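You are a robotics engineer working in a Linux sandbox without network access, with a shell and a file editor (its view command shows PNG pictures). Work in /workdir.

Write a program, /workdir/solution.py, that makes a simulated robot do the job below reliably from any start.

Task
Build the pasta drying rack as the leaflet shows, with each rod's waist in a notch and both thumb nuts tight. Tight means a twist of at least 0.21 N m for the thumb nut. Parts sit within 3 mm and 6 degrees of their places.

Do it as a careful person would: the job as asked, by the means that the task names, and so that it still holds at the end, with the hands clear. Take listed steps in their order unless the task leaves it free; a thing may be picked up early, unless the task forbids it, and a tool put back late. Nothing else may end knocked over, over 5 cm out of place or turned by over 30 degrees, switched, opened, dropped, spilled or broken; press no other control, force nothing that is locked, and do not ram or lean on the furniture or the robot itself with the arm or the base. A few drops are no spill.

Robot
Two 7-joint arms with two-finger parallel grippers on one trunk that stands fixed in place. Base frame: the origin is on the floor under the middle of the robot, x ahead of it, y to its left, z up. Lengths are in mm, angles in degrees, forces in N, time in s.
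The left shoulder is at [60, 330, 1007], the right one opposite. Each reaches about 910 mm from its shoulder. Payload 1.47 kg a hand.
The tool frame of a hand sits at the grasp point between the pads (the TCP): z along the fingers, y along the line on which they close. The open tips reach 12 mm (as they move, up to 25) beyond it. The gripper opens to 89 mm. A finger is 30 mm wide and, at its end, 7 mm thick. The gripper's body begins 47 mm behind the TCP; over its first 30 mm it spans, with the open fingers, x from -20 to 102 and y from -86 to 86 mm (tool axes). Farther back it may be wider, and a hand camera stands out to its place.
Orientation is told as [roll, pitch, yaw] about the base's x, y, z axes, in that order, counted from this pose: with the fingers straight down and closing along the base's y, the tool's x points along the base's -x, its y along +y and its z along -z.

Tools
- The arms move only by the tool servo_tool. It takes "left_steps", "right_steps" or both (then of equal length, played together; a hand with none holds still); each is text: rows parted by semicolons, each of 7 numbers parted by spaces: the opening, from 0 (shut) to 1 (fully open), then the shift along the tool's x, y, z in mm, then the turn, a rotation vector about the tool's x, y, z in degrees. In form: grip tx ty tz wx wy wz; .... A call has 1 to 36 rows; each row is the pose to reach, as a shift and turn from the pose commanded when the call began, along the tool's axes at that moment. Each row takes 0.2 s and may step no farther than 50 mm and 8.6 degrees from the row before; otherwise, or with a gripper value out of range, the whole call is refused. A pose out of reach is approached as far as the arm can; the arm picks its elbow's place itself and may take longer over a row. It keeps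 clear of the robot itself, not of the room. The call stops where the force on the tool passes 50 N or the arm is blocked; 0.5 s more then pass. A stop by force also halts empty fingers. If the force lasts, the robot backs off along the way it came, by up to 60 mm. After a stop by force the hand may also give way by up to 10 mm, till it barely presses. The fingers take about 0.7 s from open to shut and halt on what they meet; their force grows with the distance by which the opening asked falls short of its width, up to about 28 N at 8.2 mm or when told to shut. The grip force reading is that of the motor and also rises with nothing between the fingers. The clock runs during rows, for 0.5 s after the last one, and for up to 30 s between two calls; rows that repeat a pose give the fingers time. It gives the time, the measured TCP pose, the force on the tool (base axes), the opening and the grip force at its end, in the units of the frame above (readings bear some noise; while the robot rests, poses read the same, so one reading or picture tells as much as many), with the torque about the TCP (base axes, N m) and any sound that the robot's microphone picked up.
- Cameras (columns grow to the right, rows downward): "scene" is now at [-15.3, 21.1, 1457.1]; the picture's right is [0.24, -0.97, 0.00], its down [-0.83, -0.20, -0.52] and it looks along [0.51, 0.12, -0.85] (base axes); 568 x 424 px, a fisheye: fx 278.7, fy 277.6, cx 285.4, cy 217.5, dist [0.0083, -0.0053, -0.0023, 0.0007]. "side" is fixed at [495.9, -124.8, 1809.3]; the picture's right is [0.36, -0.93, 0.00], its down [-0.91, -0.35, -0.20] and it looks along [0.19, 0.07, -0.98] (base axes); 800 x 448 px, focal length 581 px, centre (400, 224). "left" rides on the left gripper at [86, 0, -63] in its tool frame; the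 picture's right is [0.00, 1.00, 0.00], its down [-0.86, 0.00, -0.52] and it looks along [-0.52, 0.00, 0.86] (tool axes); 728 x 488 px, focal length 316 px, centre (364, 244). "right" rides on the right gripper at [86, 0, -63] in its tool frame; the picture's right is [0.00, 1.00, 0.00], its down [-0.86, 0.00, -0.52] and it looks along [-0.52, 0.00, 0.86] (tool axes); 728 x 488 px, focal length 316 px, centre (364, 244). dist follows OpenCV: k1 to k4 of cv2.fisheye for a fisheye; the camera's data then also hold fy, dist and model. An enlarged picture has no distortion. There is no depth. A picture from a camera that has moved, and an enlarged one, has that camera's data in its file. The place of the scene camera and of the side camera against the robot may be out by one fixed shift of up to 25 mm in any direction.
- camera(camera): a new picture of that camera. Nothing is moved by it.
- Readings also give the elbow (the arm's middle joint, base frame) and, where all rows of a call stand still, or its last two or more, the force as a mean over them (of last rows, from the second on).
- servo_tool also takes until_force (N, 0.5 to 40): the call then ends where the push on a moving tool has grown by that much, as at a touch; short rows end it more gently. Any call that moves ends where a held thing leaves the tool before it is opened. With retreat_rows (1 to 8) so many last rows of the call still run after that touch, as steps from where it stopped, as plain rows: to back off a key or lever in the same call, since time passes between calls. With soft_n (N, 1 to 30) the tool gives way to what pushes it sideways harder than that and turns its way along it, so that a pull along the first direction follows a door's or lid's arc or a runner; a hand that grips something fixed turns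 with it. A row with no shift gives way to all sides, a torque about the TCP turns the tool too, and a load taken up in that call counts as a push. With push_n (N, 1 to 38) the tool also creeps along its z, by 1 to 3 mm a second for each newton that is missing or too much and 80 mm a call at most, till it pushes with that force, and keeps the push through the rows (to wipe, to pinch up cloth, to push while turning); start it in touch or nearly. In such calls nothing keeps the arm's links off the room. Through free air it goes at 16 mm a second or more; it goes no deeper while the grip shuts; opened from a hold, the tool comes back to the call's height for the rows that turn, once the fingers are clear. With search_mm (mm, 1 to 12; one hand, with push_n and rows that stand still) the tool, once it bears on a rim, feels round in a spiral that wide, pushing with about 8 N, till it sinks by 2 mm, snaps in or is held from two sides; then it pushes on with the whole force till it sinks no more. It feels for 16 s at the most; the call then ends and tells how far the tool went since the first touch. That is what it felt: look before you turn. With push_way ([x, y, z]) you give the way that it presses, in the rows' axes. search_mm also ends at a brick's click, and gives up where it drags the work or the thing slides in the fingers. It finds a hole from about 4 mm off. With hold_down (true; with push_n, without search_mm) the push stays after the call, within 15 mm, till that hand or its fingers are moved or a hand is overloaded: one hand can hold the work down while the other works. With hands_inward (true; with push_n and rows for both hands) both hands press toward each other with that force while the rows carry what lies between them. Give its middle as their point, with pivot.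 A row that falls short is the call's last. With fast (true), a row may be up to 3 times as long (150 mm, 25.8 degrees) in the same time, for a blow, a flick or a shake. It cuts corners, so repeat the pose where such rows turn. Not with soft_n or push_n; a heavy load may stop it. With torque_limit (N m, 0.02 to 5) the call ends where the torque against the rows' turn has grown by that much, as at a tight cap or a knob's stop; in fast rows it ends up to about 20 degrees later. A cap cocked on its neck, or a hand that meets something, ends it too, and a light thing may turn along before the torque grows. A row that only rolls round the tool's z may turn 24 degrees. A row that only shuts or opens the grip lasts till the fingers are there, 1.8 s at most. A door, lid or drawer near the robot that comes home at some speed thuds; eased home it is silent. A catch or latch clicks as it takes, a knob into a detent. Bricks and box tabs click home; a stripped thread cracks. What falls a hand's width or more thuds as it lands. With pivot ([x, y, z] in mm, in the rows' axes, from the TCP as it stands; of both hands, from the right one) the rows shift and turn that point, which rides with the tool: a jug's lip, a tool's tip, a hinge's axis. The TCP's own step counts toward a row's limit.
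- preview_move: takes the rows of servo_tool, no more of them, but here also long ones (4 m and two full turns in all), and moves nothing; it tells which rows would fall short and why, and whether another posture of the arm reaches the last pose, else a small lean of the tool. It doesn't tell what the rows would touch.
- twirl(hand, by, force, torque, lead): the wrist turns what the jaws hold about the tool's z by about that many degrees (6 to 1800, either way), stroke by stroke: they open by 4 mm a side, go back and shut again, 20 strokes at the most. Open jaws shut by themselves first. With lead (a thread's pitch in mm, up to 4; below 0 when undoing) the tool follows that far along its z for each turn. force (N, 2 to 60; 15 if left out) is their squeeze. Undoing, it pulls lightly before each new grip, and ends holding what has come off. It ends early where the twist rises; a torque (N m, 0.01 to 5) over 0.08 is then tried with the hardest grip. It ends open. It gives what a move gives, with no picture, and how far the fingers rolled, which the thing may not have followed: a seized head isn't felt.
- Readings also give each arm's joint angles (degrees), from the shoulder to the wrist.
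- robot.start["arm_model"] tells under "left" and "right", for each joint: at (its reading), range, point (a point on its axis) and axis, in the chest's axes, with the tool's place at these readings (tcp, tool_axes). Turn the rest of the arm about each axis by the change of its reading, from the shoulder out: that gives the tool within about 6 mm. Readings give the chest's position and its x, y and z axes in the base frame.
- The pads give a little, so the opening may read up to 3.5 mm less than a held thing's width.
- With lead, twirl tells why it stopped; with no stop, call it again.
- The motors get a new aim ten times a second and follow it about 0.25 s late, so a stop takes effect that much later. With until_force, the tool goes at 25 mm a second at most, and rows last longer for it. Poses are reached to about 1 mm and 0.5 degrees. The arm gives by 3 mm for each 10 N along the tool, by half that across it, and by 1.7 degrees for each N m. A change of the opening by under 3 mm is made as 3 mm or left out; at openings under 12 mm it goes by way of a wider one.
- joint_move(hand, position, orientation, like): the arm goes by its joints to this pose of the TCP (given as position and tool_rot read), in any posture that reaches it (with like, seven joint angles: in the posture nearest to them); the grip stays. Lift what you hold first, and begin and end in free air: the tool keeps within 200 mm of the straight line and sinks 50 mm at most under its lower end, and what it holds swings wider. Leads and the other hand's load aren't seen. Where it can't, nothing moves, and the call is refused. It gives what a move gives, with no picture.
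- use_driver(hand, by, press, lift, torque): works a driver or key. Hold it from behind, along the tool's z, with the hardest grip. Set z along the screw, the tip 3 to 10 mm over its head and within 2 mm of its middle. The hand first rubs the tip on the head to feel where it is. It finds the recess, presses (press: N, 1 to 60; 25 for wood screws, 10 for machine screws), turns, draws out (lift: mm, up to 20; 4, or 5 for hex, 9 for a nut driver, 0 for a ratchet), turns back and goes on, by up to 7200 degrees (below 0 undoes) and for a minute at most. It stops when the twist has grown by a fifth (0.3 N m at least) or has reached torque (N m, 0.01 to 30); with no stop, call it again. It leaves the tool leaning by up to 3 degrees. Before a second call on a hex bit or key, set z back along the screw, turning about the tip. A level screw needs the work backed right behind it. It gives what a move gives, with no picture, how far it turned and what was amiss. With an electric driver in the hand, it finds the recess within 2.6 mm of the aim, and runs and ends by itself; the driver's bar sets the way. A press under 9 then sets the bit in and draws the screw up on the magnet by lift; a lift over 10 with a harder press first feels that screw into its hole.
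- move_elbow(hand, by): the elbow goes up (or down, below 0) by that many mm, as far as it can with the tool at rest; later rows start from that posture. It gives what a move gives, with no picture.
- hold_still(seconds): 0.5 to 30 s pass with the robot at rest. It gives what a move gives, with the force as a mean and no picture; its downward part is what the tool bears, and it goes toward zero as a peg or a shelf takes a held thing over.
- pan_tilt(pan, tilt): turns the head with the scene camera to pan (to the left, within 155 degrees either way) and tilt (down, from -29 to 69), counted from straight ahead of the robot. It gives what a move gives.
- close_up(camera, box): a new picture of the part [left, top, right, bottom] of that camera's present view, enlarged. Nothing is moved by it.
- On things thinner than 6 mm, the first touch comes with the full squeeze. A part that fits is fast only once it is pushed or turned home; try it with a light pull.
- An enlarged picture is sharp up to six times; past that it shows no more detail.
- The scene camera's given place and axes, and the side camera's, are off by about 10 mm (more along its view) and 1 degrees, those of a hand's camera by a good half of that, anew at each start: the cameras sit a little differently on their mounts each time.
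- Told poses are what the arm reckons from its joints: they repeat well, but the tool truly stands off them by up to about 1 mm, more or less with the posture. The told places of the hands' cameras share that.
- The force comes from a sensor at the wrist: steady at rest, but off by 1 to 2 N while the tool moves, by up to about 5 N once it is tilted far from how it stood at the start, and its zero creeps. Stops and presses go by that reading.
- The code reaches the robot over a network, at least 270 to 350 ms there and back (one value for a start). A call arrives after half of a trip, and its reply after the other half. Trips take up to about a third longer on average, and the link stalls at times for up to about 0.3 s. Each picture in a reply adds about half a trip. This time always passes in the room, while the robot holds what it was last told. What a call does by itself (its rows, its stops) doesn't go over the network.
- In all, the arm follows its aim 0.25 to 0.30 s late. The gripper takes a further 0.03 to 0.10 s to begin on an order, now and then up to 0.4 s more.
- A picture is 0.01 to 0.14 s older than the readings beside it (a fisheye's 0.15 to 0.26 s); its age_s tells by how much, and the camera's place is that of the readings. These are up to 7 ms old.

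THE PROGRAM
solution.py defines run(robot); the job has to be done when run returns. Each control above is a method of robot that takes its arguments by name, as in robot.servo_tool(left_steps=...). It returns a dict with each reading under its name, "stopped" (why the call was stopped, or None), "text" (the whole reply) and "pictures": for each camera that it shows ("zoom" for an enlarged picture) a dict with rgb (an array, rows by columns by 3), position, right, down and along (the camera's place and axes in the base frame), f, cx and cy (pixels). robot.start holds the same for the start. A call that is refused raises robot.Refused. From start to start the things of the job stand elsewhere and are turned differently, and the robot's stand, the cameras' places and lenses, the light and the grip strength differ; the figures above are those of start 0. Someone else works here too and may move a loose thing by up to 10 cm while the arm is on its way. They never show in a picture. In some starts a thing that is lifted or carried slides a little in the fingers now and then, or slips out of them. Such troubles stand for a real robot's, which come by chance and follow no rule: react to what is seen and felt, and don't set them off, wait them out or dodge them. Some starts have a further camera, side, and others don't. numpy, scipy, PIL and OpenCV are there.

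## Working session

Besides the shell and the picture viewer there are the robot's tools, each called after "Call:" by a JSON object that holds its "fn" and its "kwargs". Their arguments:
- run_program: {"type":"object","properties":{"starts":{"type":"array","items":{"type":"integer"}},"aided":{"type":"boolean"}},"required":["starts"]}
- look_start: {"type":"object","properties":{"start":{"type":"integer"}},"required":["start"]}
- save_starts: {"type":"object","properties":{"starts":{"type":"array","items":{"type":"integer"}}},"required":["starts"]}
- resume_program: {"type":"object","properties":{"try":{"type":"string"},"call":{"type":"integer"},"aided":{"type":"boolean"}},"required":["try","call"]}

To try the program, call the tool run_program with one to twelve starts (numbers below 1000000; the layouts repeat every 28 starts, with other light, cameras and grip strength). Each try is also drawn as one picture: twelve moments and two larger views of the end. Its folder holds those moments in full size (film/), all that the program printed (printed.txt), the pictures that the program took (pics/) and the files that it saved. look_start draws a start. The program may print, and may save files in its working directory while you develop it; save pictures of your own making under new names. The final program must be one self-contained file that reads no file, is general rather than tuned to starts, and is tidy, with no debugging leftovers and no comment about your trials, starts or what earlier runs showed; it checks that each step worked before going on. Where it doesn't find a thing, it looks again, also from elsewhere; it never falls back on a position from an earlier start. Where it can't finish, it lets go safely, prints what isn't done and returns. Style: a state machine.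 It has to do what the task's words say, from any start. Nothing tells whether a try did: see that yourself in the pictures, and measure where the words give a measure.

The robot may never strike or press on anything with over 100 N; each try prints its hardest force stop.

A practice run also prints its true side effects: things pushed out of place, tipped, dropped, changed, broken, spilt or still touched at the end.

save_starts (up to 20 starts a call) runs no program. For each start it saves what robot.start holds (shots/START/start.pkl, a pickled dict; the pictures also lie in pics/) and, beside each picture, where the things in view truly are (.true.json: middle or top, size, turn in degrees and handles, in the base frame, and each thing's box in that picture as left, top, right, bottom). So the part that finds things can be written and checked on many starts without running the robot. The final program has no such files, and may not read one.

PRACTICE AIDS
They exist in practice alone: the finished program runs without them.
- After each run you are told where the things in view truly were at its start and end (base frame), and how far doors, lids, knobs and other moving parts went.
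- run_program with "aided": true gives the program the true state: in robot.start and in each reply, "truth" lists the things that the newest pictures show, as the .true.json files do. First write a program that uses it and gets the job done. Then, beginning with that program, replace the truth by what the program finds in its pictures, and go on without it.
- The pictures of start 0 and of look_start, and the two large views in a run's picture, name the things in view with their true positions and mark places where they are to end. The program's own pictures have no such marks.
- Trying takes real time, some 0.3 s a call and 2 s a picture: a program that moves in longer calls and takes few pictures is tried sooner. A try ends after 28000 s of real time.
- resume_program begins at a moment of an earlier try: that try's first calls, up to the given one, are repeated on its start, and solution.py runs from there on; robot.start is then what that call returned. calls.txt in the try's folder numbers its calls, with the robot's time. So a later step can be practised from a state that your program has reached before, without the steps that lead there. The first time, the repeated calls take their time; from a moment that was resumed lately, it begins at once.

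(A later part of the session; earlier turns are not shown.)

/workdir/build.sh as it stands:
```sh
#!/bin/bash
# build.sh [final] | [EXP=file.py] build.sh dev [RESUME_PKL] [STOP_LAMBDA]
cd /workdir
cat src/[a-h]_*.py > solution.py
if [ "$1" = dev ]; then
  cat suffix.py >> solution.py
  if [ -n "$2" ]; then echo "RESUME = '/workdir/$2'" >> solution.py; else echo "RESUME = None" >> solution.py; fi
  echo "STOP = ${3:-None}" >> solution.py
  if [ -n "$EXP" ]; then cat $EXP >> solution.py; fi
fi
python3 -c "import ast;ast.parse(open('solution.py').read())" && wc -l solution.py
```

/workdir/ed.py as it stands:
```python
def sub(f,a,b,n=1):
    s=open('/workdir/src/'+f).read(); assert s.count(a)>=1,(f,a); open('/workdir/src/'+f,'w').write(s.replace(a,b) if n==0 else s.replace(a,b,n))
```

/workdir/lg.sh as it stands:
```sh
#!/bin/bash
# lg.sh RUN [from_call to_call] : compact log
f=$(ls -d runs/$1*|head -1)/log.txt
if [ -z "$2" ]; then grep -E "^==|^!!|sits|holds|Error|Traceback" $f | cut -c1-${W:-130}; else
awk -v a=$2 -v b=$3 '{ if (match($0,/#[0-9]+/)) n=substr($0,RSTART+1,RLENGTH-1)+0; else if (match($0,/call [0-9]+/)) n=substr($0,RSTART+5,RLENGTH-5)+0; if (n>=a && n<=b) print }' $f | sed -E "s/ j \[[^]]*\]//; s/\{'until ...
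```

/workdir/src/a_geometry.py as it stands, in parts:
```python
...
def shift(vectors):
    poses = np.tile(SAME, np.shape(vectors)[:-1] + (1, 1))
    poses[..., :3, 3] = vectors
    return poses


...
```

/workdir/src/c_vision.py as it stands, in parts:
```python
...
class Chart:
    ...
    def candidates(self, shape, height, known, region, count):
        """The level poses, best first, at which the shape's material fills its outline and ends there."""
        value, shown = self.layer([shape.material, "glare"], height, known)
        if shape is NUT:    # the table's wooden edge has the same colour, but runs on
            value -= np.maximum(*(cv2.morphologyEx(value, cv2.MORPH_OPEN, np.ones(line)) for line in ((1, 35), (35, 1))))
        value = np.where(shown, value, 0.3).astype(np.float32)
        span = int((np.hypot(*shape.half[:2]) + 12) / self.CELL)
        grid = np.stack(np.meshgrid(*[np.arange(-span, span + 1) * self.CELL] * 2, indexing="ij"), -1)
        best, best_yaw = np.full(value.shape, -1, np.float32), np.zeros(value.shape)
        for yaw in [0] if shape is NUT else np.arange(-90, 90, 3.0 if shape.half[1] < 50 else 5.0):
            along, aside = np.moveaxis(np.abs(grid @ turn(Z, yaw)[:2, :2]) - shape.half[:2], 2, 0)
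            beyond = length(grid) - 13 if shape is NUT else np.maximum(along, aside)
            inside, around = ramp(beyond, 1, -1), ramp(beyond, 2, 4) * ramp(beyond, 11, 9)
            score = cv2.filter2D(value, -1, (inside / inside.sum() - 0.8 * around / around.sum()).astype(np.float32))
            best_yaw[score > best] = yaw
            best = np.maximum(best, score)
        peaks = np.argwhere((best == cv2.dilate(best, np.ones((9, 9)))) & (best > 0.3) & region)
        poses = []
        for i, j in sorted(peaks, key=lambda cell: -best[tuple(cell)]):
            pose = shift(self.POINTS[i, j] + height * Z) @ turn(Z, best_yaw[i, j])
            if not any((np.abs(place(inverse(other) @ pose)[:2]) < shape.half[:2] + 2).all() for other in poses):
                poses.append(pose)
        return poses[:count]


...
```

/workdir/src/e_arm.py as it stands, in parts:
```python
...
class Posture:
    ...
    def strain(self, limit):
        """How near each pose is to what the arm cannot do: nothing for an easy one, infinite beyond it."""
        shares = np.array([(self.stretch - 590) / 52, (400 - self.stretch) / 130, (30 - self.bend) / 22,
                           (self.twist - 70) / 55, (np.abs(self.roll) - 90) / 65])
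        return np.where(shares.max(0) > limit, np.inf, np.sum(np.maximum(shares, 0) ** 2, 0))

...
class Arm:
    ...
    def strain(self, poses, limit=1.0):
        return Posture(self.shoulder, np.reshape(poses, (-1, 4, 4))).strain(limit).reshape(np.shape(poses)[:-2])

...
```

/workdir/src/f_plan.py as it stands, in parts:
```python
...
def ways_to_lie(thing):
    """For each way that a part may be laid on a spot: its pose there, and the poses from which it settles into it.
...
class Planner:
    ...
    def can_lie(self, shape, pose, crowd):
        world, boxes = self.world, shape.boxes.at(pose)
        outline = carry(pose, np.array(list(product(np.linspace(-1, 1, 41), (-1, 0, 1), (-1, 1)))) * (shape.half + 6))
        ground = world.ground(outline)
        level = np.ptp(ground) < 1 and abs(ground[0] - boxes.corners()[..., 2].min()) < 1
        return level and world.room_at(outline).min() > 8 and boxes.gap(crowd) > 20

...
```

```bash
cd /workdir && cat src/f_plan.py
```

```text
# ================================================================ planning

HOVER, NEAR = 75.0, 30.0    # how far back along the tool a hand looks at a part before it takes it
LIFT = 30.0
HOOK_DEPTH, HOOK_GAP = 9.0, 1.5     # how far below and behind a rim the fingers go to draw the base by it
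HOOK_LAG = 8.0                      # how far the base stays behind the fingers, as the arm gives
STRIDE = 40.0                       # how far one end of the base may be drawn ahead of the other

Pull = namedtuple("Pull", "arm opening tools end")


def bar_grasp(width, lean, along, over):
    """The tool's pose on a long part, with the lowest corner of its fingertips so far beyond the part's axis."""
    rise = FINGER_HALF * abs(np.sin(np.radians(lean))) - over
    return aimed((along, 0, rise), 0, lean) @ shift(-fingertip(width) * Z)


def nut_grasp(lean, aside, depth, skew=0):
    """The tool's pose on a nut whose middle lies so far aside on the pads and so deep between them."""
    return aimed((0, 0, 0), 0, lean) @ turn(X, skew) @ shift((-aside, 0, depth - fingertip(27)))


class Handling:
    """How a kind of part is gripped and put in.

    Each grasp comes with a cost. The fitting ones keep the part's joint in the camera's view; the rough ones
    only serve to lay it down anew. The part is lowered into its seat from entry above it until it bears so hard.
    Its joints lie so far along it.
    """

    def __init__(self, width, opening, release, entry, force, joints, fitting, rough):
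        self.width, self.opening, self.release, self.entry, self.force = width, opening, release, entry, force
        self.joints = np.outer(joints, X)
        self.grasps, self.costs = map(np.array, zip(*fitting, *rough))
        self.fitting = np.arange(len(self.grasps)) < len(fitting)


def rough_grasps(width, over, alongs, ends=(0,)):
    return [(turn(Z, end) @ bar_grasp(width, lean, along, over), 0.3 + abs(lean) / 150 + abs(along) / 150)
            for end, lean, along in product(ends, (-25, 0, 20, 35, 50), alongs)]


def rough_nut_grasps():
    pads = ((0, 4), (0, 7), (-7, 4), (7, 4), (-12, 3), (12, 3), (-10, 7), (10, 7))
    square = [(nut_grasp(lean, aside, depth), 0.3 + abs(aside) / 40 + (7 - depth) / 30)
              for lean, (aside, depth) in product(range(-165, 181, 15), pads)]
    skewed = [(nut_grasp(up + lean, aside, depth, skew), 1.0 + abs(skew) / 30 + abs(aside) / 40)
              for (up, depth), lean, aside, skew in product(((0, 1), (180, -2)), (-20, 0, 20), (-7, 0, 7),
                                                            (-20, -12, 12, 20))]
    return square + skewed


HANDLING = {
    POST: Handling(22, 38, 44, 34, 6, [-POST.half[0]],
                   [(bar_grasp(22, lean, along + 0.7 * lean, over), abs(lean) / 40 + along / 100 + (11 - over) / 20)
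                    for lean, along, over in product((-20, -10, 0, 10), (24, 40), (11, 8))],
                   rough_grasps(22, 7, (-50, 0, 50), (0, 180))),
    BEAM: Handling(30, 44, 46, 50, 5, [-STUD_OFFSET, STUD_OFFSET],
                   [(bar_grasp(30, lean, along - lean, over), abs(lean - 10) / 50 + (7 - over) / 20 + 1 - along / 36)
                    for lean, along, over in product((0, 10, 20, 30), (36, 18, 0), (7, 4))],
                   rough_grasps(30, 5, (-60, 0, 60))),
    ROD: Handling(11.5, 23, 18.5, 22, 2.5, [0],
                  [(bar_grasp(11.5, lean, along, over), abs(lean - 20) / 50 + abs(along + 45) / 60 + (8 - over) / 15)
                   for lean, along, over in product((10, 20, 30), (-55, -45, -36), (8, 6, 4))],
                  rough_grasps(11.5, 4, (-95, -45, 45, 95))),
    RAIL: Handling(26, 40, 42, 30, 5, [-STUD_OFFSET, STUD_OFFSET],
                   [(bar_grasp(26, lean, along - lean, 3), abs(lean - 10) / 50 + 1 - along / 36)
                    for lean, along in product((0, 10, 20, 30), (36, 18, 0))],
                   rough_grasps(26, 3, (-60, 0, 60))),
    NUT: Handling(27, 39, 39, 12, 3, [0], [(nut_grasp(0, 0, 5.8), 0)], rough_nut_grasps()),
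}


def lies_ready(thing):
    """A nut goes onto its stud only from lying flat, collar down."""
    return thing.shape is not NUT or thing.pose[2, 2] > 0.995


def ways_to_lie(thing):
    """For each way that a part may be laid on a spot: its pose there, and the poses from which it settles into it.

    A nut that is upside down is turned over by way of its rim.
    """
    shape, upright = thing.shape, thing.pose[2, 2]
    if shape is not NUT:
        ways = turn(Z, np.arange(0, 360 if shape is POST else 180, 30)) @ shift(shape.half[2] * Z)
        return [(way, [way]) for way in ways]
    yaws, flat, upside_down = turn(Z, np.arange(0, 360, 45)), shift(10 * Z), shift(6 * Z) @ turn(Y, 180)
    on_rim, nearly_on_rim = shift(14 * Z) @ turn(Y, 90), shift(14.8 * Z) @ turn(Y, 100)
    ways = [(flat, [flat, *(yaws @ shift(12.5 * Z) @ turn(Y, 25))] if upright < 0.95 else [flat])]
    ways += [(yaw @ on_rim, [yaw @ on_rim, yaw @ nearly_on_rim]) for yaw in yaws if upright < 0.5]
    return ways + [(upside_down, [upside_down])] * int(upright < -0.5)


class Move:
    """A part for an arm to take by a grasp, and to bring to a slot or else to lay down at a pose."""

    def __init__(self, arm, thing, grasp, slot=None, pose=None):
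        self.arm, self.thing, self.grasp, self.slot, self.pose = arm, thing, grasp, slot, pose
        self.handling = HANDLING[thing.shape]


class Planner:
    def __init__(self, world, arms):
        self.world, self.arms = world, arms
        self.failed = []    # the moves that went wrong since the rack last grew

    def start_of(self, slot):
        """Where a slot's part is when the hand has put it in."""
        return raised(self.world.seat(slot), NUT_RUN if slot.shape is NUT else 0.0)

    # ---- grasps

    def holds_at(self, arm, thing, pose, grasps, seating=False, slack=0.0):
        """For each grasp, the cost and the tool pose of the best way to hold a part that is at a pose."""
        handling, obstacles = HANDLING[thing.shape], self.world.obstacles(thing)
        opening, lift = (handling.release, handling.entry) if seating else (handling.opening, LIFT)
        tools = pose @ thing.shape.symmetries @ grasps[:, None]
        costs = np.where(tools[..., 2, 2] < (0.3 if seating else -0.3), 0.0, np.inf)
        for back, up, gap in ((0, 0, 0.5), (NEAR if seating else HOVER, 0, 4), (NEAR / 2, 0, 0.5), (0, lift, 0.5)):
            probes, live = raised(backed(tools, back), up), np.isfinite(costs)
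            costs[live] += arm.strain(probes[live], 1 + slack / 25) / 3
            live = np.isfinite(costs)
            if live.any():
                room = arm.clearance(probes[live], obstacles, opening) - gap
                costs[live] += np.where(room < -slack, np.inf, 0.2 * ramp(room, 3, 0))
        if thing.shape is ROD:
            costs += np.abs(tools[..., 2, 1])
        if arm.held is thing:
            costs += angle_between(axis(tools, 0), axis(arm.pose(), 0)) / 500
        best = np.arange(len(grasps)), costs.argmin(1)
        return costs[best], tools[best]

    def tool_at(self, move, pose=None):
        """The tool's pose for a move: to take its part at a pose, or else to bring it to its end as it is held."""
        grasp, seating = move.grasp, False
        if pose is None:
            grasp, seating = inverse(move.arm.hold), move.slot is not None
            pose = self.start_of(move.slot) if seating else move.pose
        costs, tools = self.holds_at(move.arm, move.thing, pose, grasp[None], seating, slack=2.0)
        if not np.isfinite(costs[0]):
            raise Setback(f"the hand has no room or reach for the {move.thing.shape.name}")
        return tools[0]

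    def access(self, thing, pose, wanted, seating=False):
        """The costs of holding a part at a pose, by arm and grasp, for the wanted ones of them."""
        costs, grasps = np.full(wanted.shape, np.inf), HANDLING[thing.shape].grasps
        for row, arm, chosen in zip(costs, self.arms, wanted):
            if chosen.any():
                row[chosen] = self.holds_at(arm, thing, pose, grasps[chosen], seating)[0]
        return costs

    def pickup(self, thing, wanted):
        """The costs of taking a part from where it lies. An arm that is already at work comes cheaper."""
        above = thing.shape.boxes.grown(-2).at(raised(thing.pose, np.array([8.0, 20.0])))
        buried = above.gap(boxes_of(other for other in self.world.loose if other is not thing)) < 0
        waiting = np.array([[0.3 * arm.is_parked()] for arm in self.arms])
        return self.access(thing, thing.pose, wanted & (not buried)) + waiting

    # ---- places to lay a part down

    def spots(self, thing):
        """Free, level places for a part, well apart: each as the ways in which the part can lie there."""
        world = self.world
        points = np.array(list(product(np.arange(560, 800, 20.0), np.arange(-700, 450, 20.0), [0])))
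        points = points[world.room_at(points) > 30]
        points[:, 2] = world.ground(points)
        crowd = boxes_of(other for other in world.loose if other is not thing) + world.rack_zone()
        room = Boxes(shift(points), np.ones_like(points)).gaps(crowd.grown(25))
        worth = room + np.minimum(world.room_at(points), 70) / 2 - np.abs(points[:, 0] - 640) / 8
        points = list(points[np.argsort(-worth)][np.sort(-worth) < 0])
        taken, spots = [], []
        for point in points:
            if len(taken) < 12 and all(length(point - other) > 85 for other in taken):
                ways = [(shift(point) @ rest, shift(point) @ np.array(releases))
                        for rest, releases in ways_to_lie(thing) if self.can_lie(thing.shape, shift(point) @ rest, crowd)]
                taken += [point] * bool(ways)
                spots += ways
        for rail, x in product(world.built(RAIL), (-72, 72)):       # where one hand can leave a nut for the other
            rest = shift(carry(rail.pose, x * X) + (RAIL.half[2] + 10) * Z)
            spots.append((rest, rest[None]))
        return spots

    def can_lie(self, shape, pose, crowd):
        world, boxes = self.world, shape.boxes.at(pose)
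        outline = carry(pose, np.array(list(product(np.linspace(-1, 1, 41), (-1, 0, 1), (-1, 1)))) * (shape.half + 6))
        ground = world.ground(outline)
        level = np.ptp(ground) < 1 and abs(ground[0] - boxes.corners()[..., 2].min()) < 1
        return level and world.room_at(outline).min() > 8 and boxes.gap(crowd) > 20

    # ---- moves

    def choose(self, thing, costs, slot=None, poses=None):
        """The cheapest move by arm and grasp, of which those that have just failed come dearer."""
        for move in self.failed:
            if move.thing.shape is thing.shape:
                same = np.abs(move.handling.grasps - move.grasp).sum((1, 2)) < 1e-6
                costs = costs + 0.4 * np.outer([arm is move.arm for arm in self.arms], same)
        arm, grasp = np.unravel_index(np.argmin(costs), costs.shape)
        if not np.isfinite(costs[arm, grasp]):
            return None
        pose = None if slot else poses[arm, grasp]
        return Move(self.arms[arm], thing, HANDLING[thing.shape].grasps[grasp], slot, pose)

    def by_way_of(self, thing, spots, wanted):
        """The least costs, by arm and grasp, of laying a part down on a spot and going on from there."""
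        best, poses = np.full(wanted.shape, np.inf), np.zeros(wanted.shape + (4, 4))
        handling = HANDLING[thing.shape]
        for onward, releases in spots:
            suitable = (handling.grasps[:, 2, 2] < -0.95) | (releases[0, 2, 3] < TABLE_TOP + 100)
            for index, release in enumerate(releases):
                costs = self.access(thing, release, wanted & suitable) + handling.costs + onward
                costs += 0.5 * bool(index) + length(place(release) - place(thing.pose)) / 600
                costs += 0.8 * ramp(self.world.room_at(place(release)), 100, 30)
                poses[costs < best] = release
                best = np.minimum(best, costs)
        return best, poses

    def restage(self, thing, to_go):
        """The first of up to four moves that lay a part down anew, till it can be held by a grasp in to_go."""
        everything = np.ones(to_go.shape, bool)
        here, spots = self.pickup(thing, everything), self.spots(thing)
        least, move = np.inf, None
        for further in range(4 if np.isfinite(here).any() else 0):
            onward = [(self.access(thing, rest, np.isfinite(to_go)) + to_go).min() for rest, _ in spots]
            useful = [(onward[i] + 1, spots[i][1]) for i in np.argsort(onward)[:24] if np.isfinite(onward[i])]
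            costs, poses = self.by_way_of(thing, useful, np.isfinite(here))
            if (here + costs).min() < least:
                least, move = (here + costs).min(), self.choose(thing, here + costs, poses=poses)
            if least < 4.5 + 1.5 * further:
                break
            to_go = self.by_way_of(thing, useful, everything)[0]
        return move

    def fitting_costs(self, thing, slot=None):
        handling = HANDLING[thing.shape]
        wanted = np.tile(handling.fitting, (len(self.arms), 1))
        if slot is None:
            return np.where(wanted, handling.costs, np.inf)
        return self.access(thing, self.start_of(slot), wanted, seating=True) + handling.costs

    def direct(self, thing, slot):
        to_go = self.fitting_costs(thing, slot)
        return self.choose(thing, self.pickup(thing, np.isfinite(to_go)) + to_go, slot)

    def fill(self, slots):
        """The next move toward filling the first of these slots, with the part farthest to the right if it can."""
        things = sorted((t for t in self.world.loose if t.shape is slots[0].shape), key=lambda t: t.pose[1, 3])
        things.sort(key=lies_ready, reverse=True)
        moves = chain((self.direct(thing, slots[0]) for thing in things if lies_ready(thing)),
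                      (self.restage(thing, self.fitting_costs(thing, slots[0])) for thing in things))
        return next(filter(None, moves), None)

    def regrip(self, slot):
        """The move that takes hold again of a nut that is already on its stud."""
        move = self.choose(slot.thing, self.fitting_costs(slot.thing, slot), slot)
        if not move:
            raise Setback(f"no hand reaches the {slot}")
        return move

    def clear(self, zone):
        """The next move that takes a loose part out of a zone."""
        things = [thing for thing in self.world.loose if thing.boxes().gap(zone) < 0]
        return next(filter(None, (self.restage(thing, self.fitting_costs(thing)) for thing in things)), None)

    def lay_down(self, arm):
        """A move that lays down what an arm holds, as it holds it."""
        thing, grasp = arm.held, inverse(arm.hold)
        poses = [releases[0] for _, releases in self.spots(thing)]
        costs = [self.holds_at(arm, thing, pose, grasp[None])[0][0] + length(place(pose) - place(thing.pose)) / 400
                 for pose in poses]
        if not np.isfinite(costs).any():
            return None
        return Move(arm, thing, grasp, pose=poses[int(np.argmin(costs))])

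    # ---- drawing the base within reach

    def base_track(self):
        """The poses by which the base slides to its berth, keeping as clear of the boards as it can."""
        base, boards = self.world.base, boxes_of(self.world.boards)
        yaw, shares = bearing(axis(base.pose, 0)), np.linspace(0, 1, 21)
        best, track = -np.inf, None
        for aside, turned, early in product(range(-50, 51, 5), range(-12, 13, 3), (shares, np.sqrt(shares))):
            way = np.outer(shares, (BERTH - HOOK_LAG - base.pose[0, 3]) * X) + np.outer(early, aside * Y)
            poses = shift(place(base.pose) + way) @ turn(Z, yaw + early * turned)
            gaps = BASE.boxes.at(poses).gaps(boards)
            worth = (np.minimum(gaps, 8).mean() + min(gaps.min(), 8)
                     - abs(aside) / 12 - abs(turned) / 5 - abs(yaw + turned - 90) / 4)
            if worth > best:
                best, track = worth, poses
        return track

    def stride(self, track):
        """The mortise that lags, and the poses of the base as that is drawn along a track and past the other."""
        base = self.world.base.pose
        offset = STUD_OFFSET if base[0, 0] > 0 else -STUD_OFFSET
        pivot, way = carry(base, -offset * X), place(track @ shift(offset * X))
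        poses = [frame(offset * (spot - pivot), Z, spot) for spot in way if spot[0] > pivot[0] - STRIDE]
        return offset, poses @ shift(-offset * X)

    def hook(self, track, rim, room, opening, asides):
        """The best pull along a track with the backs of the fingers on a rim of the base that has so much room
        behind it, if there is one."""
        rims = track @ frame(-Y, Z, (*rim, BASE.half[2]))
        obstacles, best, pull = self.world.obstacles(self.world.base), np.inf, None
        for arm, first, last, aside in product(self.arms, range(22, 47, 4), range(14, 47, 4), asides):
            leans = np.linspace(first, last, len(rims))
            depths = np.minimum(HOOK_DEPTH, (room - 2 * HOOK_GAP) * np.sin(np.radians(2 * leans)) / 2)
            sunk = depths / np.cos(np.radians(leans)) - fingertip(opening)
            tools = (rims @ shift(HOOK_GAP * X + arm.sign * aside * Y) @ turn(Y, -leans) @ POINTING_DOWN
                     @ shift(FINGER_HALF * X + np.outer(sunk, Z)))
            cost = arm.strain(tools, 0.8 if opening else 1.0).max() + abs(first - last) / 100 + aside / 80 - depths.min() / 10
            if cost < best and arm.clearance(tools[:2], obstacles, opening).min() > 3:
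                best, pull = cost, Pull(arm, opening, tools, track[-1])
        return pull

    def pull(self):
        """The next pull on the base: all the way by its far edge, or one stride by a mortise if that is too far."""
        track = self.base_track()
        offset, stride = self.stride(track)
        pull = (self.hook(track, (0, -BASE.half[1]), np.inf, FULL_OPENING, (0, 15, 30))
                or self.hook(stride, (offset, MORTISE_HALF), 2 * MORTISE_HALF, 0.0, [0]))
        if not pull:
            raise Setback("no hand reaches the base")
        return pull
```

```bash
cd /workdir && cat src/g_job.py; cat suffix.py
```

```text
# ================================================================ the job

MOST_SETBACKS = 8       # in a row, with no part added between them
MOST_MOVES = 16         # likewise
TWIST = 0.3             # N m
STUD_PITCH = 1.0

# Where a nut feels for its stud, in the tool frame: beside it, right on it, and then round about.
NUT_TOUCHES = np.vstack([4.5 * Y, 0 * X, 1.6 * spokes(Z, 6), 3 * X, -3 * X])

# The rounds of a survey: for each arm, the spots that its camera looks down from, with the hand's heading.
SURVEY = ({"right": ((620, -620, 0), (680, -400, 0), (620, -180, 0)), "left": ((620, 300, 0), (680, 60, 0))},
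          {"right": ((700, -700, -20), (560, -480, -30), (720, -290, 20), (520, -260, 40)),
           "left": ((700, 380, 20), (700, 150, -20), (520, 60, -40))})


class Job:
    """The state machine. Each state does one step, checks it, and returns the next state."""

    def __init__(self, robot):
        link, self.world = Link(robot), World()
        self.arms = right, left = Arm(link, self.world, "right"), Arm(link, self.world, "left")
        right.other, left.other = left, right
        self.planner = Planner(self.world, self.arms)
        self.move = self.rescue = None      # the present move, and the last one made only to free a hand
        self.subject = None                 # the part to be examined
        self.setbacks = self.moves = self.most_done = 0
        self.inspected = False              # whether the rack has been looked over since it was last worked on

    def run(self):
        state = self.start
        while state:
            try:
                state = state()
            except Setback as setback:
                print(f"Setback in {state.__name__}: {setback}.")
                self.setbacks += 1
                if state in (self.pick, self.insert, self.release, self.set_down):
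                    self.planner.failed.append(self.move)
                state = self.recover if self.setbacks < MOST_SETBACKS else self.finish

    # ---- states

    def start(self):
        for arm in self.arms:
            arm.unwind()
        return self.survey

    def survey(self):
        """Looks the table over, and again from other spots if something is not found."""
        views = []
        for spots in SURVEY:
            for arm in sorted(self.arms, key=Arm.is_parked):
                views += arm.scan(spots[arm.side])
            if self.world.read(views):
                break
        if not self.world.base:
            raise Setback("the base is not in view")
        return self.choose

    def choose(self):
        world, slots = self.world, self.world.open_slots()
        done = sum(slot.done() for slot in world.slots)
        if done > self.most_done:
            self.most_done, self.setbacks, self.moves, self.planner.failed = done, 0, 0, []
        if not self.inspected and (not slots or slots[0].shape is RAIL):
            return self.inspect
        if not slots or self.moves == MOST_MOVES:
            return self.finish
        for thing in world.loose:
            due = slots[0].shape is NUT or thing.boxes().gap(world.rack_zone()) < 0
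            if thing.shape is NUT and due and not thing.examined:
                self.subject = thing
                return self.examine
        self.inspected, self.moves = False, self.moves + 1
        if slots[0].thing:
            self.move = self.planner.regrip(slots[0])
            return self.regrip
        self.move = self.planner.clear(world.rack_zone())
        if not self.move and not world.is_berthed() and not world.built():
            return self.draw_base
        self.move = self.move or self.planner.fill(slots)
        if not self.move:
            raise Setback(f"there is no part in view and in reach for the {slots[0]}")
        return self.pick

    def draw_base(self):
        """Hooks the base and slides it toward where the hands can reach over the rack."""
        base = self.world.base
        arm, opening, tools, end = self.planner.pull()
        grip = inverse(base.pose) @ tools[0]
        arm.travel(raised(tools[0], HOVER))
        arm.set_opening(opening)
        self.world.place_rack([arm.look()], [base], 8)
        arm.line_up(raised(base.pose @ grip, NEAR), np.zeros((1, 3)), Z)
        if arm.feel(base.pose @ grip, -Z, 8) > 3:
            raise Setback("the fingers met something on their way to the base")
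        arm.follow(tools[1:])
        base.pose = end
        with suppress(Setback):     # the robot stops as the base leaves the fingers, as it would for a lost load
            arm.go(raised(tools[-1], LIFT), 8)
        arm.go(raised(tools[-1], 2 * LIFT))
        self.sight_rack(arm, BASE)
        return self.choose

    def pick(self):
        """Looks at the part from close by, takes it and lifts it."""
        move = self.move
        arm, thing = move.arm, move.thing
        tool = self.planner.tool_at(move, thing.pose)
        arm.travel(backed(tool, HOVER))
        arm.set_opening(move.handling.opening)
        views = []
        for back in (HOVER, NEAR):
            arm.go(backed(tool, back))
            views.append(arm.look())
            if relocate(views, thing, self.world.others(thing)) < SURE:
                raise Setback(f"the {thing.shape.name} is not where it was seen")
            alike = thing.pose @ thing.shape.symmetries
            thing.pose = alike[np.argmin(length(rotation_vector(inverse(tool) @ alike @ move.grasp)))]
            tool = thing.pose @ move.grasp
        arm.line_up(backed(tool, NEAR - 4), np.zeros((1, 3)), axis(tool, 2))
        if arm.feel(tool, axis(tool, 2), 4) > 2.5:
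            raise Setback(f"the fingers met something on their way to the {thing.shape.name}")
        arm.close_on(thing, move.handling.width, move.grasp)
        arm.go(raised(arm.aim, LIFT), 10)
        return self.insert if move.slot else self.set_down

    def insert(self):
        """Brings the part over its seat, aims it by sight and lowers it in."""
        move, planner = self.move, self.planner
        arm, slot, handling = move.arm, move.slot, move.handling
        self.sight_seat(arm, slot, raised(planner.tool_at(move), handling.entry))
        for _ in range(3):
            self.hover(move, handling.entry)
            tool = planner.tool_at(move)
            arm.line_up(raised(tool, handling.entry - 4), carry(arm.hold, handling.joints), Z)
            if slot.shape is NUT and self.start_nut(move, tool):
                return self.tighten
            if slot.shape is not NUT and self.lower_in(move, tool):
                return self.release
            arm.go(raised(arm.aim, handling.entry + 2 - arm.height_over(tool)), 8)
            self.sight_seat(arm, slot, arm.pose())
        raise Setback(f"the {slot} does not go into its seat")

    def release(self):
        """Lets go of a part in its seat, and sees that it stays there."""
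        move = self.move
        self.world.put_in(move.slot, move.thing)
        move.arm.set_opening(move.handling.release)
        move.arm.withdraw()
        if not self.world.holds(move.slot, [move.arm.look()]):
            raise Setback(f"the {move.slot} is not in its seat")
        return self.choose

    def regrip(self):
        """Brings the open fingers round a nut that is on its stud but not yet tight."""
        move = self.move
        arm = move.arm
        self.sight_seat(arm, move.slot, self.planner.tool_at(move, self.world.seat(move.slot)))
        tool = self.planner.tool_at(move, raised(self.world.seat(move.slot), 2))
        arm.travel(raised(tool, NEAR))
        arm.set_opening(move.handling.opening)
        if arm.feel(tool, -Z, 4) > 2.5:
            raise Setback(f"the fingers met something on their way to the {move.slot}")
        return self.tighten

    def tighten(self):
        """Runs the nut down its stud till the twist is reached, and checks that it had not merely jammed."""
        arm, slot = self.move.arm, self.move.slot
        seat = slot.thing.pose = self.world.seat(slot)
        centred = place(raised(seat, 2) @ self.move.grasp)
        for _ in range(6):
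            turned, reached = arm.twirl(1440, TWIST, STUD_PITCH)
            slot.turned += turned
            arm.go(aimed(centred, bearing(axis(arm.pose(), 0))))
            if reached:
                break
        arm.withdraw()
        run_down = slot.turned / 360 * STUD_PITCH > NUT_RUN / 2
        slot.tight = reached and run_down and self.world.holds(slot, [arm.look()])
        if not slot.tight:
            raise Setback(f"the {slot} did not run down tight")
        return self.choose

    def set_down(self):
        """Lays the part down at the chosen pose."""
        move = self.move
        arm, thing = move.arm, move.thing
        self.hover(move, LIFT)
        tool = self.planner.tool_at(move)
        arm.go(raised(tool, 12))
        if arm.feel(raised(tool, -4), -Z, 3) > 10:
            raise Setback(f"something is in the way of the {thing.shape.name}")
        arm.set_opening(move.handling.opening)
        arm.withdraw()
        self.subject = thing
        return self.examine

    def examine(self):
        """Looks at a loose part from two sides to see just how it lies."""
        thing = self.subject
        arm = min(self.arms, key=lambda arm: length(place(thing.pose) - arm.shoulder) + 200 * arm.is_parked())
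        views = arm.look_at(carry(thing.pose, thing.shape.core), 150, 2, ignoring=[thing])
        if (locate_nut if thing.shape is NUT else locate)(views, thing, self.world.others(thing)) < SURE:
            raise Setback(f"the {thing.shape.name} does not lie where it should")
        thing.examined = True
        return self.choose

    def inspect(self):
        """Looks the top of the rack over: before the rail covers the rods, and at the end."""
        world = self.world
        views = self.sight_rack(min(self.arms, key=Arm.is_parked), RAIL if world.built(RAIL) else BEAM)
        for slot in world.slots:
            if slot.thing and slot.shape in (ROD, RAIL, NUT) and not world.holds(slot, views):
                raise Setback(f"the {slot} does not show in its seat")
        self.inspected = True
        return self.choose

    def recover(self):
        """Frees the hands, laying down what they hold, so that the table can be surveyed anew."""
        for arm in self.arms:
            arm.back_off()
            if arm.held:
                self.move = self.rescue = None if self.move is self.rescue else self.planner.lay_down(arm)
                if self.move:
                    return self.set_down
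                arm.let_go()
        return self.survey

    def finish(self):
        for arm in self.arms:
            for step in (arm.back_off, arm.let_go, arm.park):
                with suppress(Setback):
                    step()
        left = [str(slot) for slot in self.world.slots if not slot.done()]
        if left or not self.inspected:
            print(f"Not done: {', '.join(left) or 'the last check of the rack'}.")
        else:
            print("The rack is built and both thumb nuts are tight.")

    # ---- steps that several states share

    def hover(self, move, height):
        """Holds the part so high over where it is to go, allowing for any slide in the fingers."""
        arm = move.arm
        arm.travel(raised(self.planner.tool_at(move), height))
        for _ in range(3):
            arm.check_hold(arm.look())
            goal = raised(self.planner.tool_at(move), height)
            if arm.is_at(goal, 3, 1.5):
                return
            arm.travel(goal)
        raise Setback(f"the {move.thing.shape.name} keeps sliding in the fingers")

    def lower_in(self, move, tool):
        """Lowers the part till it bears, feeling for its hole if need be. Tells whether it is in its seat."""
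        arm, handling = move.arm, move.handling
        arm.feel(raised(tool, -4), -Z, handling.force)
        if move.slot.shape is not ROD and arm.height_over(tool) > handling.entry / 3:
            arm.search(2 * handling.force)
            arm.feel(raised(tool, -4), -Z, handling.force)
        arm.check_hold(arm.look())
        return self.world.sits(move.slot, arm.held.pose)

    def start_nut(self, move, tool):
        """Sets the nut on its stud. It is on once it sinks deeper than it does with the stud beside its hole."""
        arm, heights = move.arm, []
        for aside in NUT_TOUCHES:
            spot = tool @ shift(aside)
            arm.line_up(raised(spot, max(heights, default=4) + 4), carry(arm.hold, move.handling.joints), Z)
            if arm.feel(raised(spot, -5), -Z, move.handling.force) < 1:
                break
            heights.append(arm.height_over(tool))
            if heights[-1] < heights[0] - 1.2:
                self.world.put_in(move.slot, move.thing)
                return True
        return False

    def sight_rack(self, arm, shape):
        """Looks at the base, the beam or the rail from above, and takes the rack's pose from that."""
        thing = self.world.base if shape is BASE else self.world.built(shape)[0]
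        points = carry(thing.pose, np.outer((-135, 0, 135), X) + (shape.half[2] + 2) * Z)
        views = arm.look_at(points, 260, 2, ignoring=[thing])
        self.world.place_rack(views, [thing], 20)
        return views

    def sight_seat(self, arm, slot, tool):
        """Looks, with the part in hand, at what is to bear it."""
        world, views = self.world, []
        bearers = world.bearers(slot)
        for points in world.marks(slot):
            views += arm.look_at(points, 130, 1 if slot.shape in (POST, ROD) else 2, tool, [*bearers, slot.thing])
        world.place_rack(views, bearers, 6)
        return views


def run(robot):
    Job(robot).run()


# ======== DEV ONLY
import pickle, time, os, traceback
_LOG = open('log.txt', 'w'); _J = [None]; _N = [0]; _T = {}
def log(*a):
    print(*a, file=_LOG, flush=True)
def _pp(T): return '%s x%s z%s' % (place(T).round(1), axis(T, 0).round(3), axis(T, 2).round(3))
np.set_printoptions(suppress=True, linewidth=200)
_call = Link.call
def _logged(self, control, **k):
    t0 = time.time(); r = _call(self, control, **k); _N[0] += 1
    side = k.get('hand') or k.get('camera') or ('left' if 'left_steps' in k else 'right')
    if control == 'preview_move':
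        if 'every row' not in r['text']: log('  #%d preview' % _N[0], r['text'][:300].replace('\n', ' '))
    elif control not in ('camera', 'hold_still'):
        rows = k.get(side + '_steps', '').count(';') + 1
        extra = [l for l in r['text'].split('\n') if not l.startswith(('left_', 'right_', 'chest', 'head', 'time'))] if control == 'twirl' or 'search_mm' in k else ''
        log('  #%d %s %s n%d' % (_N[0], control[:5], side[0], rows), {a: b for a, b in k.items() if a in ('until_force', 'push_n')} or '', r[side + '_position'], r[side + '_tool_rot'], 'F', r[side + '_force'], 'w', r[side + '_gripper_width'], 'j', np.round(r[side + '_joint angles']).astype(int), 't%.0f' % r['time_s'], (r['stopped'] or '')[:130], r.get('sound') or '', extra)
    if r.get('truth'):
        T = r['truth']; _T['t'] = T if isinstance(T, list) else T['things']
    return r
Link.call = _logged
_SHAPES = {s.name: s for s in (BASE, POST, BEAM, RAIL, ROD, NUT, FRAME_BOARD, ROD_BOARD, STUD_END)}
def _th(t): return t and (t.shape.name, t.pose.copy())
def _state(job):
    w = job.world
    return dict(base=_th(w.base), boards=[_th(t) for t in w.boards], loose=[_th(t) for t in w.loose], slots=[(_th(s.thing), s.tight) for s in w.slots],
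                arms=[dict(mount=a.mount, white=a.white, opening=a.opening, held=w.loose.index(a.held) if a.held in w.loose else None, hold=a.hold, held_width=a.held_width) for a in job.arms],
                readings={k: v for k, v in job.arms[0].link.readings.items() if k not in ('pictures', 'truth')}, call=_N[0], done=job.most_done)
_picture = Arm.picture
def _saved(self):
    p = _picture(self); n = _N[0]
    pickle.dump(dict(pic=dict(p, rgb=cv2.imencode('.jpg', p['rgb'][..., ::-1], [1, 97])[1]), side=self.side, state=_state(_J[0]), truth=_T.get('t')), open('v%04d.pkl' % n, 'wb'))
    log('  #%d picture %s' % (n, self.side)); return p
Arm.picture = _saved
def _wrap(cls, name, after):
    f = getattr(cls, name)
    def g(self, *a, **k):
        before = after(self, a, None, None); r = None
        try:
            r = f(self, *a, **k); return r
        finally:
            after(self, a, r, (before,))
    setattr(cls, name, g)
def _d(a, b):
    m = inverse(a) @ b; return '%s %s' % (place(m).round(1), rotation_vector(m).round(1))
def _hold(self, a, r, b):
    if b is None: return self.hold.copy()
    log('    hold change', _d(b[0], self.hold), 'like %.2f' % likeness([a[0]], self.held, self.world.others(self.held)), _AG[0], max(_AG[1:])); _AG.clear()
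_wrap(Arm, 'check_hold', _hold)
def _rack(self, a, r, b):
    if b is None: return [t.pose.copy() for t in self.rack()]
    log('    rack', [(t.shape.name, (place(t.pose) - place(p)).round(1).tolist()) for t, p in zip(self.rack()[:4], b[0])], 'like', [round(likeness(a[0], t, self.others(t)), 2) for t in a[1]], 'base', place(self.base.pose).round(1), bearing(axis(self.base.pose, 0)).round(2),
        'tips', [carry(t.pose, STUD_TIP * X).round(1) for t in self.built(POST)])
_wrap(World, 'place_rack', _rack)
def _sits(self, a, r, b):
    if b: seat = self.seat(a[0]) if len(a) < 3 else a[2]; log('    sits', a[0], r, (place(a[1]) - place(seat)).round(1), angle_between(axis(a[1], 2 if a[0].shape is NUT else 0), axis(seat, 2 if a[0].shape is NUT else 0)).round(1))
_wrap(World, 'sits', _sits)
def _holds(self, a, r, b):
    if b: log('    holds', a[0], r, 'like %.2f' % likeness(a[1], a[0].thing, self.others(a[0].thing)))
_wrap(World, 'holds', _holds)
def _read(self, a, r, b):
    if b:
        for t in [self.base] * bool(self.base) + self.boards + self.loose: log('    ', t.shape.name, _pp(t.pose), 'like %.2f' % likeness(a[0], t, self.others(t)))
_wrap(World, 'read', _read)
_locate = locate
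def locate(views, thing, others, reach=10.0):
    p = thing.pose; r = _locate(views, thing, others, reach)
    if _J[0] and _J[0].move and thing is _J[0].move.thing: log('    locate', thing.shape.name, (place(thing.pose) - place(p)).round(1), _pp(thing.pose), 'like %.2f' % r)
    return r
_locate_nut = locate_nut
def locate_nut(views, nut, others):
    p = nut.pose; r = _locate_nut(views, nut, others)
    if _J[0] and nut is _J[0].subject:
        tr = [t for t in _T.get('t', []) if t['name'] == 'thumb nut' and length(t['centre'] - place(nut.pose)) < 30]
        log('    examined', (place(nut.pose) - place(p)).round(1), angle_between(axis(p, 2), axis(nut.pose, 2)).round(), _pp(nut.pose), 'like %.2f' % r, 'tilt %.0f' % angle_between(axis(nut.pose, 2), Z), [(t['centre'], t.get('tilt')) for t in tr])
    return r
_relocate = relocate
def relocate(views, thing, others):
    p = thing.pose; r = _relocate(views, thing, others)
    log('    relocate', thing.shape.name, (place(thing.pose) - place(p)).round(1), _pp(thing.pose), 'like %.2f' % r)
    return r
_agreement = agreement; _AG = []
def agreement(*a):
    r = _agreement(*a); _AG.append(round(float(r), 2)); return r
def _restore(job, st, big):
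    w = job.world; mk = lambda t: t and Thing(_SHAPES[t[0]], t[1])
    w.base, w.boards, w.loose = mk(st['base']), [mk(t) for t in st['boards']], [mk(t) for t in st['loose']]
    for s, (t, tight) in zip(w.slots, st['slots']): s.thing, s.tight = mk(t), tight
    for a, d in zip(job.arms, st['arms']):
        a.mount, a.white, a.opening, a.hold, a.held_width = d['mount'], d['white'], d['opening'], d['hold'], d['held_width']
        a.held = None if d['held'] is None else w.loose[d['held']]
    job.arms[0].link.readings = st['readings']; _N[0] = st['call']; job.most_done = st['done']
    if big: w.outline, w.room = big
    for a in job.arms: a.aim = a.taken_at = a.pose()
def run(robot):
    job = _J[0] = Job.__new__(Job); first = None
    resume = RESUME and pickle.load(open(RESUME, 'rb'))
    if resume: robot.start.update({k: v for k, v in resume['state']['readings'].items() if k not in robot.start})
    job.__init__(robot)
    if resume: _restore(job, resume['state'], pickle.load(open(os.path.dirname(RESUME) + '/room.pkl', 'rb'))); first = resume.get('name', 'choose')
    t0 = time.time()
    for name in ('start', 'survey', 'choose', 'draw_base', 'pick', 'insert', 'release', 'regrip', 'tighten', 'set_down', 'examine', 'inspect', 'recover', 'finish'):
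        def make(name, f):
            def g():
                m = job.move
                log('== %s call %d real %.0f' % (name, _N[0], time.time() - t0), '%s %s -> %s g%s' % (m.arm.side, m.thing.shape.name, m.slot or _pp(m.pose), np.argmin(np.abs(m.handling.grasps - m.grasp).sum((1, 2)))) if name == 'pick' else '')
                if name in ('choose', 'survey', 'recover', 'inspect'):
                    pickle.dump(dict(name=name, state=_state(job)), open('s%04d.pkl' % _N[0], 'wb'))
                    pickle.dump((job.world.outline, job.world.room), open('room.pkl', 'wb'))
                if STOP and STOP(job, name): return None
                try: return f()
                except Setback as e: log('!! SETBACK', e); raise
            g.__name__ = name; return g
        setattr(job, name, make(name, getattr(job, name)))
    if first: job.start = getattr(job, first)
    try: job.run()
    except Exception:
        log(traceback.format_exc()); print(traceback.format_exc()[-900:])
    print('calls', _N[0], 'real %.0f' % (time.time() - t0))
```

```bash
cd /workdir && grep -E "examined|hold change|relocate" runs/023_start26/log.txt | cut -c1-260; cat x4.py; W=200 ./lg.sh 023_start26 108 126
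```

```text
    examined [-1.2 -0.  -0. ] 0.0 [ 569.6 -700.2  749.6] x[ 1.  0. -0.] z[ 0. -0.  1.] like 0.69 tilt 0 [([570.0, -700.0, 748.0], 0)]
    examined [-1.4 -0.7  0.3] 0.0 [ 789.7 -734.5  746.7] x[ 1. -0.  0.] z[ 0.  0. -1.] like 0.80 tilt 180 [([790.0, -734.0, 748.0], 180)]
    relocate nut [-0.4  0.2  0.5] [ 789.3 -734.3  747.2] x[ 1.    -0.     0.001] z[ 0.001  0.    -1.   ] like 0.91
    relocate nut [-0.1  0.1  0.4] [ 789.1 -734.2  747.5] x[ 1.    -0.     0.001] z[ 0.001  0.001 -1.   ] like 0.88
    hold change [0. 0. 0.] [0. 0. 0.] like 0.35 0.59 0.59
    examined [-1.7  1.2 -3. ] 10.0 [ 718.5 -678.5  764.5] x[-0. -0.  1.] z[-0.011 -1.    -0.   ] like 0.72 tilt 90 [([719.0, -677.0, 765.0], 90)]
    relocate nut [-0.1 -1.1  0.2] [ 718.4 -679.5  764.6] x[0.    0.001 1.   ] z[-0.016 -1.     0.001] like 0.81
    relocate nut [-0.1 -0.   0.3] [ 718.4 -679.6  764.9] x[0.    0.002 1.   ] z[-0.017 -1.     0.002] like 0.84
    hold change [ 0.  0. -0.] [ 0. -0.  0.] like 0.67 0.64 0.64
    hold change [ 0.  0. -0.] [ 0. -0.  0.] like 0.66 0.63 0.64
    examined [-2.1  0.2  1. ] 2.0 [ 618.  -659.8  766.5] x[0. 0. 1.] z[-0.04  -0.999  0.   ] like 0.76 tilt 90 [([618.0, -657.0, 765.0], 90)]
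    relocate nut [-0.9 -1.6 -0.2] [ 617.1 -661.4  766.3] x[-0.    -0.001  1.   ] z[-0.001 -1.    -0.001] like 0.88
    relocate nut [ 0.3  0.6 -0.8] [ 617.4 -660.8  765.6] x[-0.    -0.002  1.   ] z[-0.004 -1.    -0.002] like 0.87
    examined [-0.7  0.7  2. ] 0.0 [ 569.8 -700.1  750.7] x[ 1. -0.  0.] z[-0. -0.  1.] like 0.83 tilt 0 [([570.0, -700.0, 748.0], 0)]
    examined [-1.   0.4  1. ] 0.0 [ 625.4 -661.9  758.3] x[ 1. -0.  0.] z[ 0.  0. -1.] like 0.78 tilt 180 [([626.0, -662.0, 760.0], 180)]
    relocate nut [-0.8 -0.7  0.8] [ 624.7 -662.6  759.1] x[ 1.    -0.     0.001] z[ 0.001  0.001 -1.   ] like 0.68
    relocate nut [-0.2 -0.2  0.7] [ 624.5 -662.8  759.8] x[ 1.    -0.     0.002] z[ 0.002  0.002 -1.   ] like 0.72
    hold change [0. 0. 0.] [ 0. -0.  0.] like 0.67 0.59 0.59
    examined [-5.7  1.1 -3.1] 11.0 [ 715.  -679.   764.8] x[0. 0. 1.] z[-0.067 -0.998  0.   ] like 0.71 tilt 90 [([716.0, -677.0, 765.0], 90)]
    relocate nut [-0.2 -0.8  0.1] [ 714.7 -679.8  764.9] x[0.    0.001 1.   ] z[-0.065 -0.998  0.001] like 0.80
    relocate nut [0.1 0.  0.1] [ 714.8 -679.8  765. ] x[0.    0.002 1.   ] z[-0.07  -0.998  0.002] like 0.83
    hold change [0. 0. 0.] [0. 0. 0.] like 0.65 0.64 0.64
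    hold change [0. 0. 0.] [0. 0. 0.] like 0.71 0.64 0.64
    examined [-2.7 -0.3 -0.1] 2.0 [ 617.7 -659.8  765.7] x[0. 0. 1.] z[-0.025 -1.     0.   ] like 0.78 tilt 90 [([618.0, -657.0, 765.0], 90)]
    relocate nut [-0.3 -1.   0.1] [ 617.3 -660.8  765.8] x[ 0. -0.  1.] z[ 0.001 -1.    -0.   ] like 0.84
    relocate nut [ 0.   0.1 -0.2] [ 617.3 -660.7  765.6] x[ 0.    -0.001  1.   ] z[ 0.004 -1.    -0.001] like 0.84
    hold change [ 4.6  0.1 -0.7] [0.  0.1 0. ] like 0.83 0.71 0.71
    hold change [ 0.  0. -0.] [ 0. -0.  0.] like 0.81 0.7 0.7
    examined [ 0.3 -4.8 -2.3] 25.0 [640.8 255.4 749.7] x[ 1.  0. -0.] z[ 0. -0.  1.] like 0.82 tilt 0 [([641.0, 256.0, 748.0], 0)]
def _choose(self):
    world = self.world
    self.moves += 1
    if self.moves > 12: return self.finish
    for thing in world.loose:
        if thing.shape is NUT and not thing.examined:
            self.subject = thing
            return self.examine
    for thing in world.loose:
        if thing.shape is NUT: log('    NUT', _pp(thing.pose))
    for thing in world.loose:
        if thing.shape is NUT and not lies_ready(thing):
            self.move = self.planner.restage(thing, self.planner.fitting_costs(thing))
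            if not self.move: raise Setback('no restage')
            return self.pick
    return None
Job.choose = _choose
 #108 picture right
 examined [-2.1 0.2 1. ] 2.0 [ 618. -659.8 766.5] x[0. 0. 1.] z[-0.04 -0.999 0. ] like 0.76 tilt 90 [([618.0,-657.0,765.0],90)]
== choose call 108 real 307 
 NUT [ 569.6 -700.2 749.6] x[ 1. 0. -0.] z[ 0. -0. 1.]
 NUT [ 618. -659.8 766.5] x[0. 0. 1.] z[-0.04 -0.999 0. ]
== pick call 108 real 315 right nut -> [640. 260. 752.5] x[ 0.641 0.641 -0.423] z[0.299 0.299 0.906] g133
 #110 servo r n6 [592.8,-695.8,853.6] [-15.6,-14.1,91.5] F [0.2,0.7,-0.2] w 38.9 t235 
 #111 servo r n2 [593.1,-695.4,854.1] [-15.7,-14.6,91.6] F [0.0,0.9,0.1] w 38.9 t236 
 #113 picture right
 relocate nut [-0.9 -1.6 -0.2] [ 617.1 -661.4 766.3] x[-0. -0.001 1. ] z[-0.001 -1. -0.001] like 0.88
 #114 servo r n3 [604.9,-686.1,810.6] [-15.6,-14.7,93.7] F [0.0,0.7,0.1] w 38.9 t240 
 #116 picture right
 relocate nut [ 0.3 0.6 -0.8] [ 617.4 -660.8 765.6] x[-0. -0.002 1. ] z[-0.004 -1. -0.002] like 0.87
 #117 servo r n2 [606.2,-684.1,807.6] [-15.6,-14.7,93.7] F [-0.2,1.1,0.0] w 38.9 t243 
 #118 servo r n2 [606.2,-684.3,807.7] [-15.6,-14.7,93.7] F [0.0,1.0,0.0] w 38.9 t245 
 #119 servo r n2 [605.7,-685.4,807.2] [-15.6,-14.7,93.7] F [0.1,1.1,0.1] w 38.9 t246 
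 #120 servo r n2 [605.7,-685.4,807.3] [-15.6,-14.7,93.7] F [0.0,1.0,0.0] w 38.9 t247 
 #121 servo r n7 uf4 [612.8,-678.2,783.8] [-15.3,-14.3,93.7] F [-0.3,0.9,0.5] w 38.9 t250 stopped in row 7 (right hand): the force on the tool changed by as much as was asked; the commanded pose now l
 #122 servo r n2 [613.1,-678.7,785.0] [-15.5,-14.3,93.7] F [0.7,0.6,2.1] w 26.8 t251 
 #123 servo r n5 [612.0,-678.4,813.6] [-15.4,-14.3,93.7] F [0.1,0.9,-0.6] w 26.8 t253 
== set_down call 123 real 345 
 #125 servo r n24 [612.1,-656.9,999.6] [-16.8,-13.6,96.3] F [0.1,0.8,0.0] w 0.0 t256 stopped in row 6 (right hand): the held thing left the tool; the commanded pose is now the measured one 
!! SETBACK the nut slipped out of the fingers
== recover call 125 real 349 
 #126 servo r n2 [612.0,-657.1,999.5] [-16.8,-13.6,96.2] F [0.1,0.9,-0.1] w 5.9 t258 
```

```bash
cd /workdir && grep -h "twirl" runs/018*/log.txt | head -3 | cut -c1-900; ./build.sh final; awk 'length>120 {print FILENAME": "FNR": "length}' src/[a-h]_*.py; grep -rn "fingers rolled" --include=*.txt --include=*.md . | head -3 | cut -c1-300
```

```text
  #582 twirl r n1  [611.6, -81.0, 1015.3] [-0.3, 0.3, 48.8] F [-0.4, 0.0, 0.0] w 41.0 j [ 32  27 -11  73   5  80 153] t1069   ['fingers rolled: 1030.0', 'strokes: 7']
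  #584 twirl r n1  [611.5, -80.9, 1012.9] [-0.7, 0.2, 48.9] F [-0.3, -0.2, 0.0] w 39.1 j [ 33  27 -12  74   5  80 153] t1130   ['fingers rolled: 900.0', 'strokes: 6']
  #586 twirl r n1  [610.5, -81.6, 1014.5] [-0.2, -0.1, -164.6] F [-0.3, -0.1, -0.1] w 39.1 j [18 27  9 74 -4 80 11] t1165 the twist at the wrist rose to the torque asked for  ['fingers rolled: 256.0', 'strokes: 4', 'stopped: the twist at the wrist rose to the torque asked for']
2076 solution.py
src/c_vision.py: 241: 121
src/f_plan.py: 178: 122
src/f_plan.py: 314: 126
./runs/018_start2/log.txt:34:  #582 twirl r n1  [611.6, -81.0, 1015.3] [-0.3, 0.3, 48.8] F [-0.4, 0.0, 0.0] w 41.0 j [ 32  27 -11  73   5  80 153] t1069   ['fingers rolled: 1030.0', 'strokes: 7']
./runs/018_start2/log.txt:36:  #584 twirl r n1  [611.5, -80.9, 1012.9] [-0.7, 0.2, 48.9] F [-0.3, -0.2, 0.0] w 39.1 j [ 33  27 -12  74   5  80 153] t1130   ['fingers rolled: 900.0', 'strokes: 6']
./runs/018_start2/log.txt:38:  #586 twirl r n1  [610.5, -81.6, 1014.5] [-0.2, -0.1, -164.6] F [-0.3, -0.1, -0.1] w 39.1 j [18 27  9 74 -4 80 11] t1165 the twist at the wrist rose to the torque asked for  ['fingers rolled: 256.0', 'strokes: 4', 'stopped: the twist at the wrist rose to the torque aske
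```

```bash
cd /workdir && python3 - <<'E'
from ed import sub
sub('c_vision.py', '''            value -= np.maximum(*(cv2.morphologyEx(value, cv2.MORPH_OPEN, np.ones(line)) for line in ((1, 35), (35, 1))))
''', '''            value -= np.max([cv2.morphologyEx(value, cv2.MORPH_OPEN, np.ones(run)) for run in ((1, 35), (35, 1))], 0)
''')
sub('f_plan.py', '''                ways = [(shift(point) @ rest, shift(point) @ np.array(releases))
                        for rest, releases in ways_to_lie(thing) if self.can_lie(thing.shape, shift(point) @ rest, crowd)]
''', '''                ways = [(shift(point) @ rest, shift(point) @ np.array(starts)) for rest, starts in ways_to_lie(thing)]
                ways = [way for way in ways if self.can_lie(thing.shape, way[0], crowd)]
''')
sub('f_plan.py', '''            cost = arm.strain(tools, 0.8 if opening else 1.0).max() + abs(first - last) / 100 + aside / 80 - depths.min() / 10
''', '''            cost = arm.strain(tools, 0.8 if opening else 1.0).max()
            cost += abs(first - last) / 100 + aside / 80 - depths.min() / 10
''')
E
./build.sh dev "" "lambda job,name: job.setbacks>=5"; awk 'length>120 {print FILENAME": "FNR": "length}' src/[a-h]_*.py
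```

```text
2200 solution.py
```

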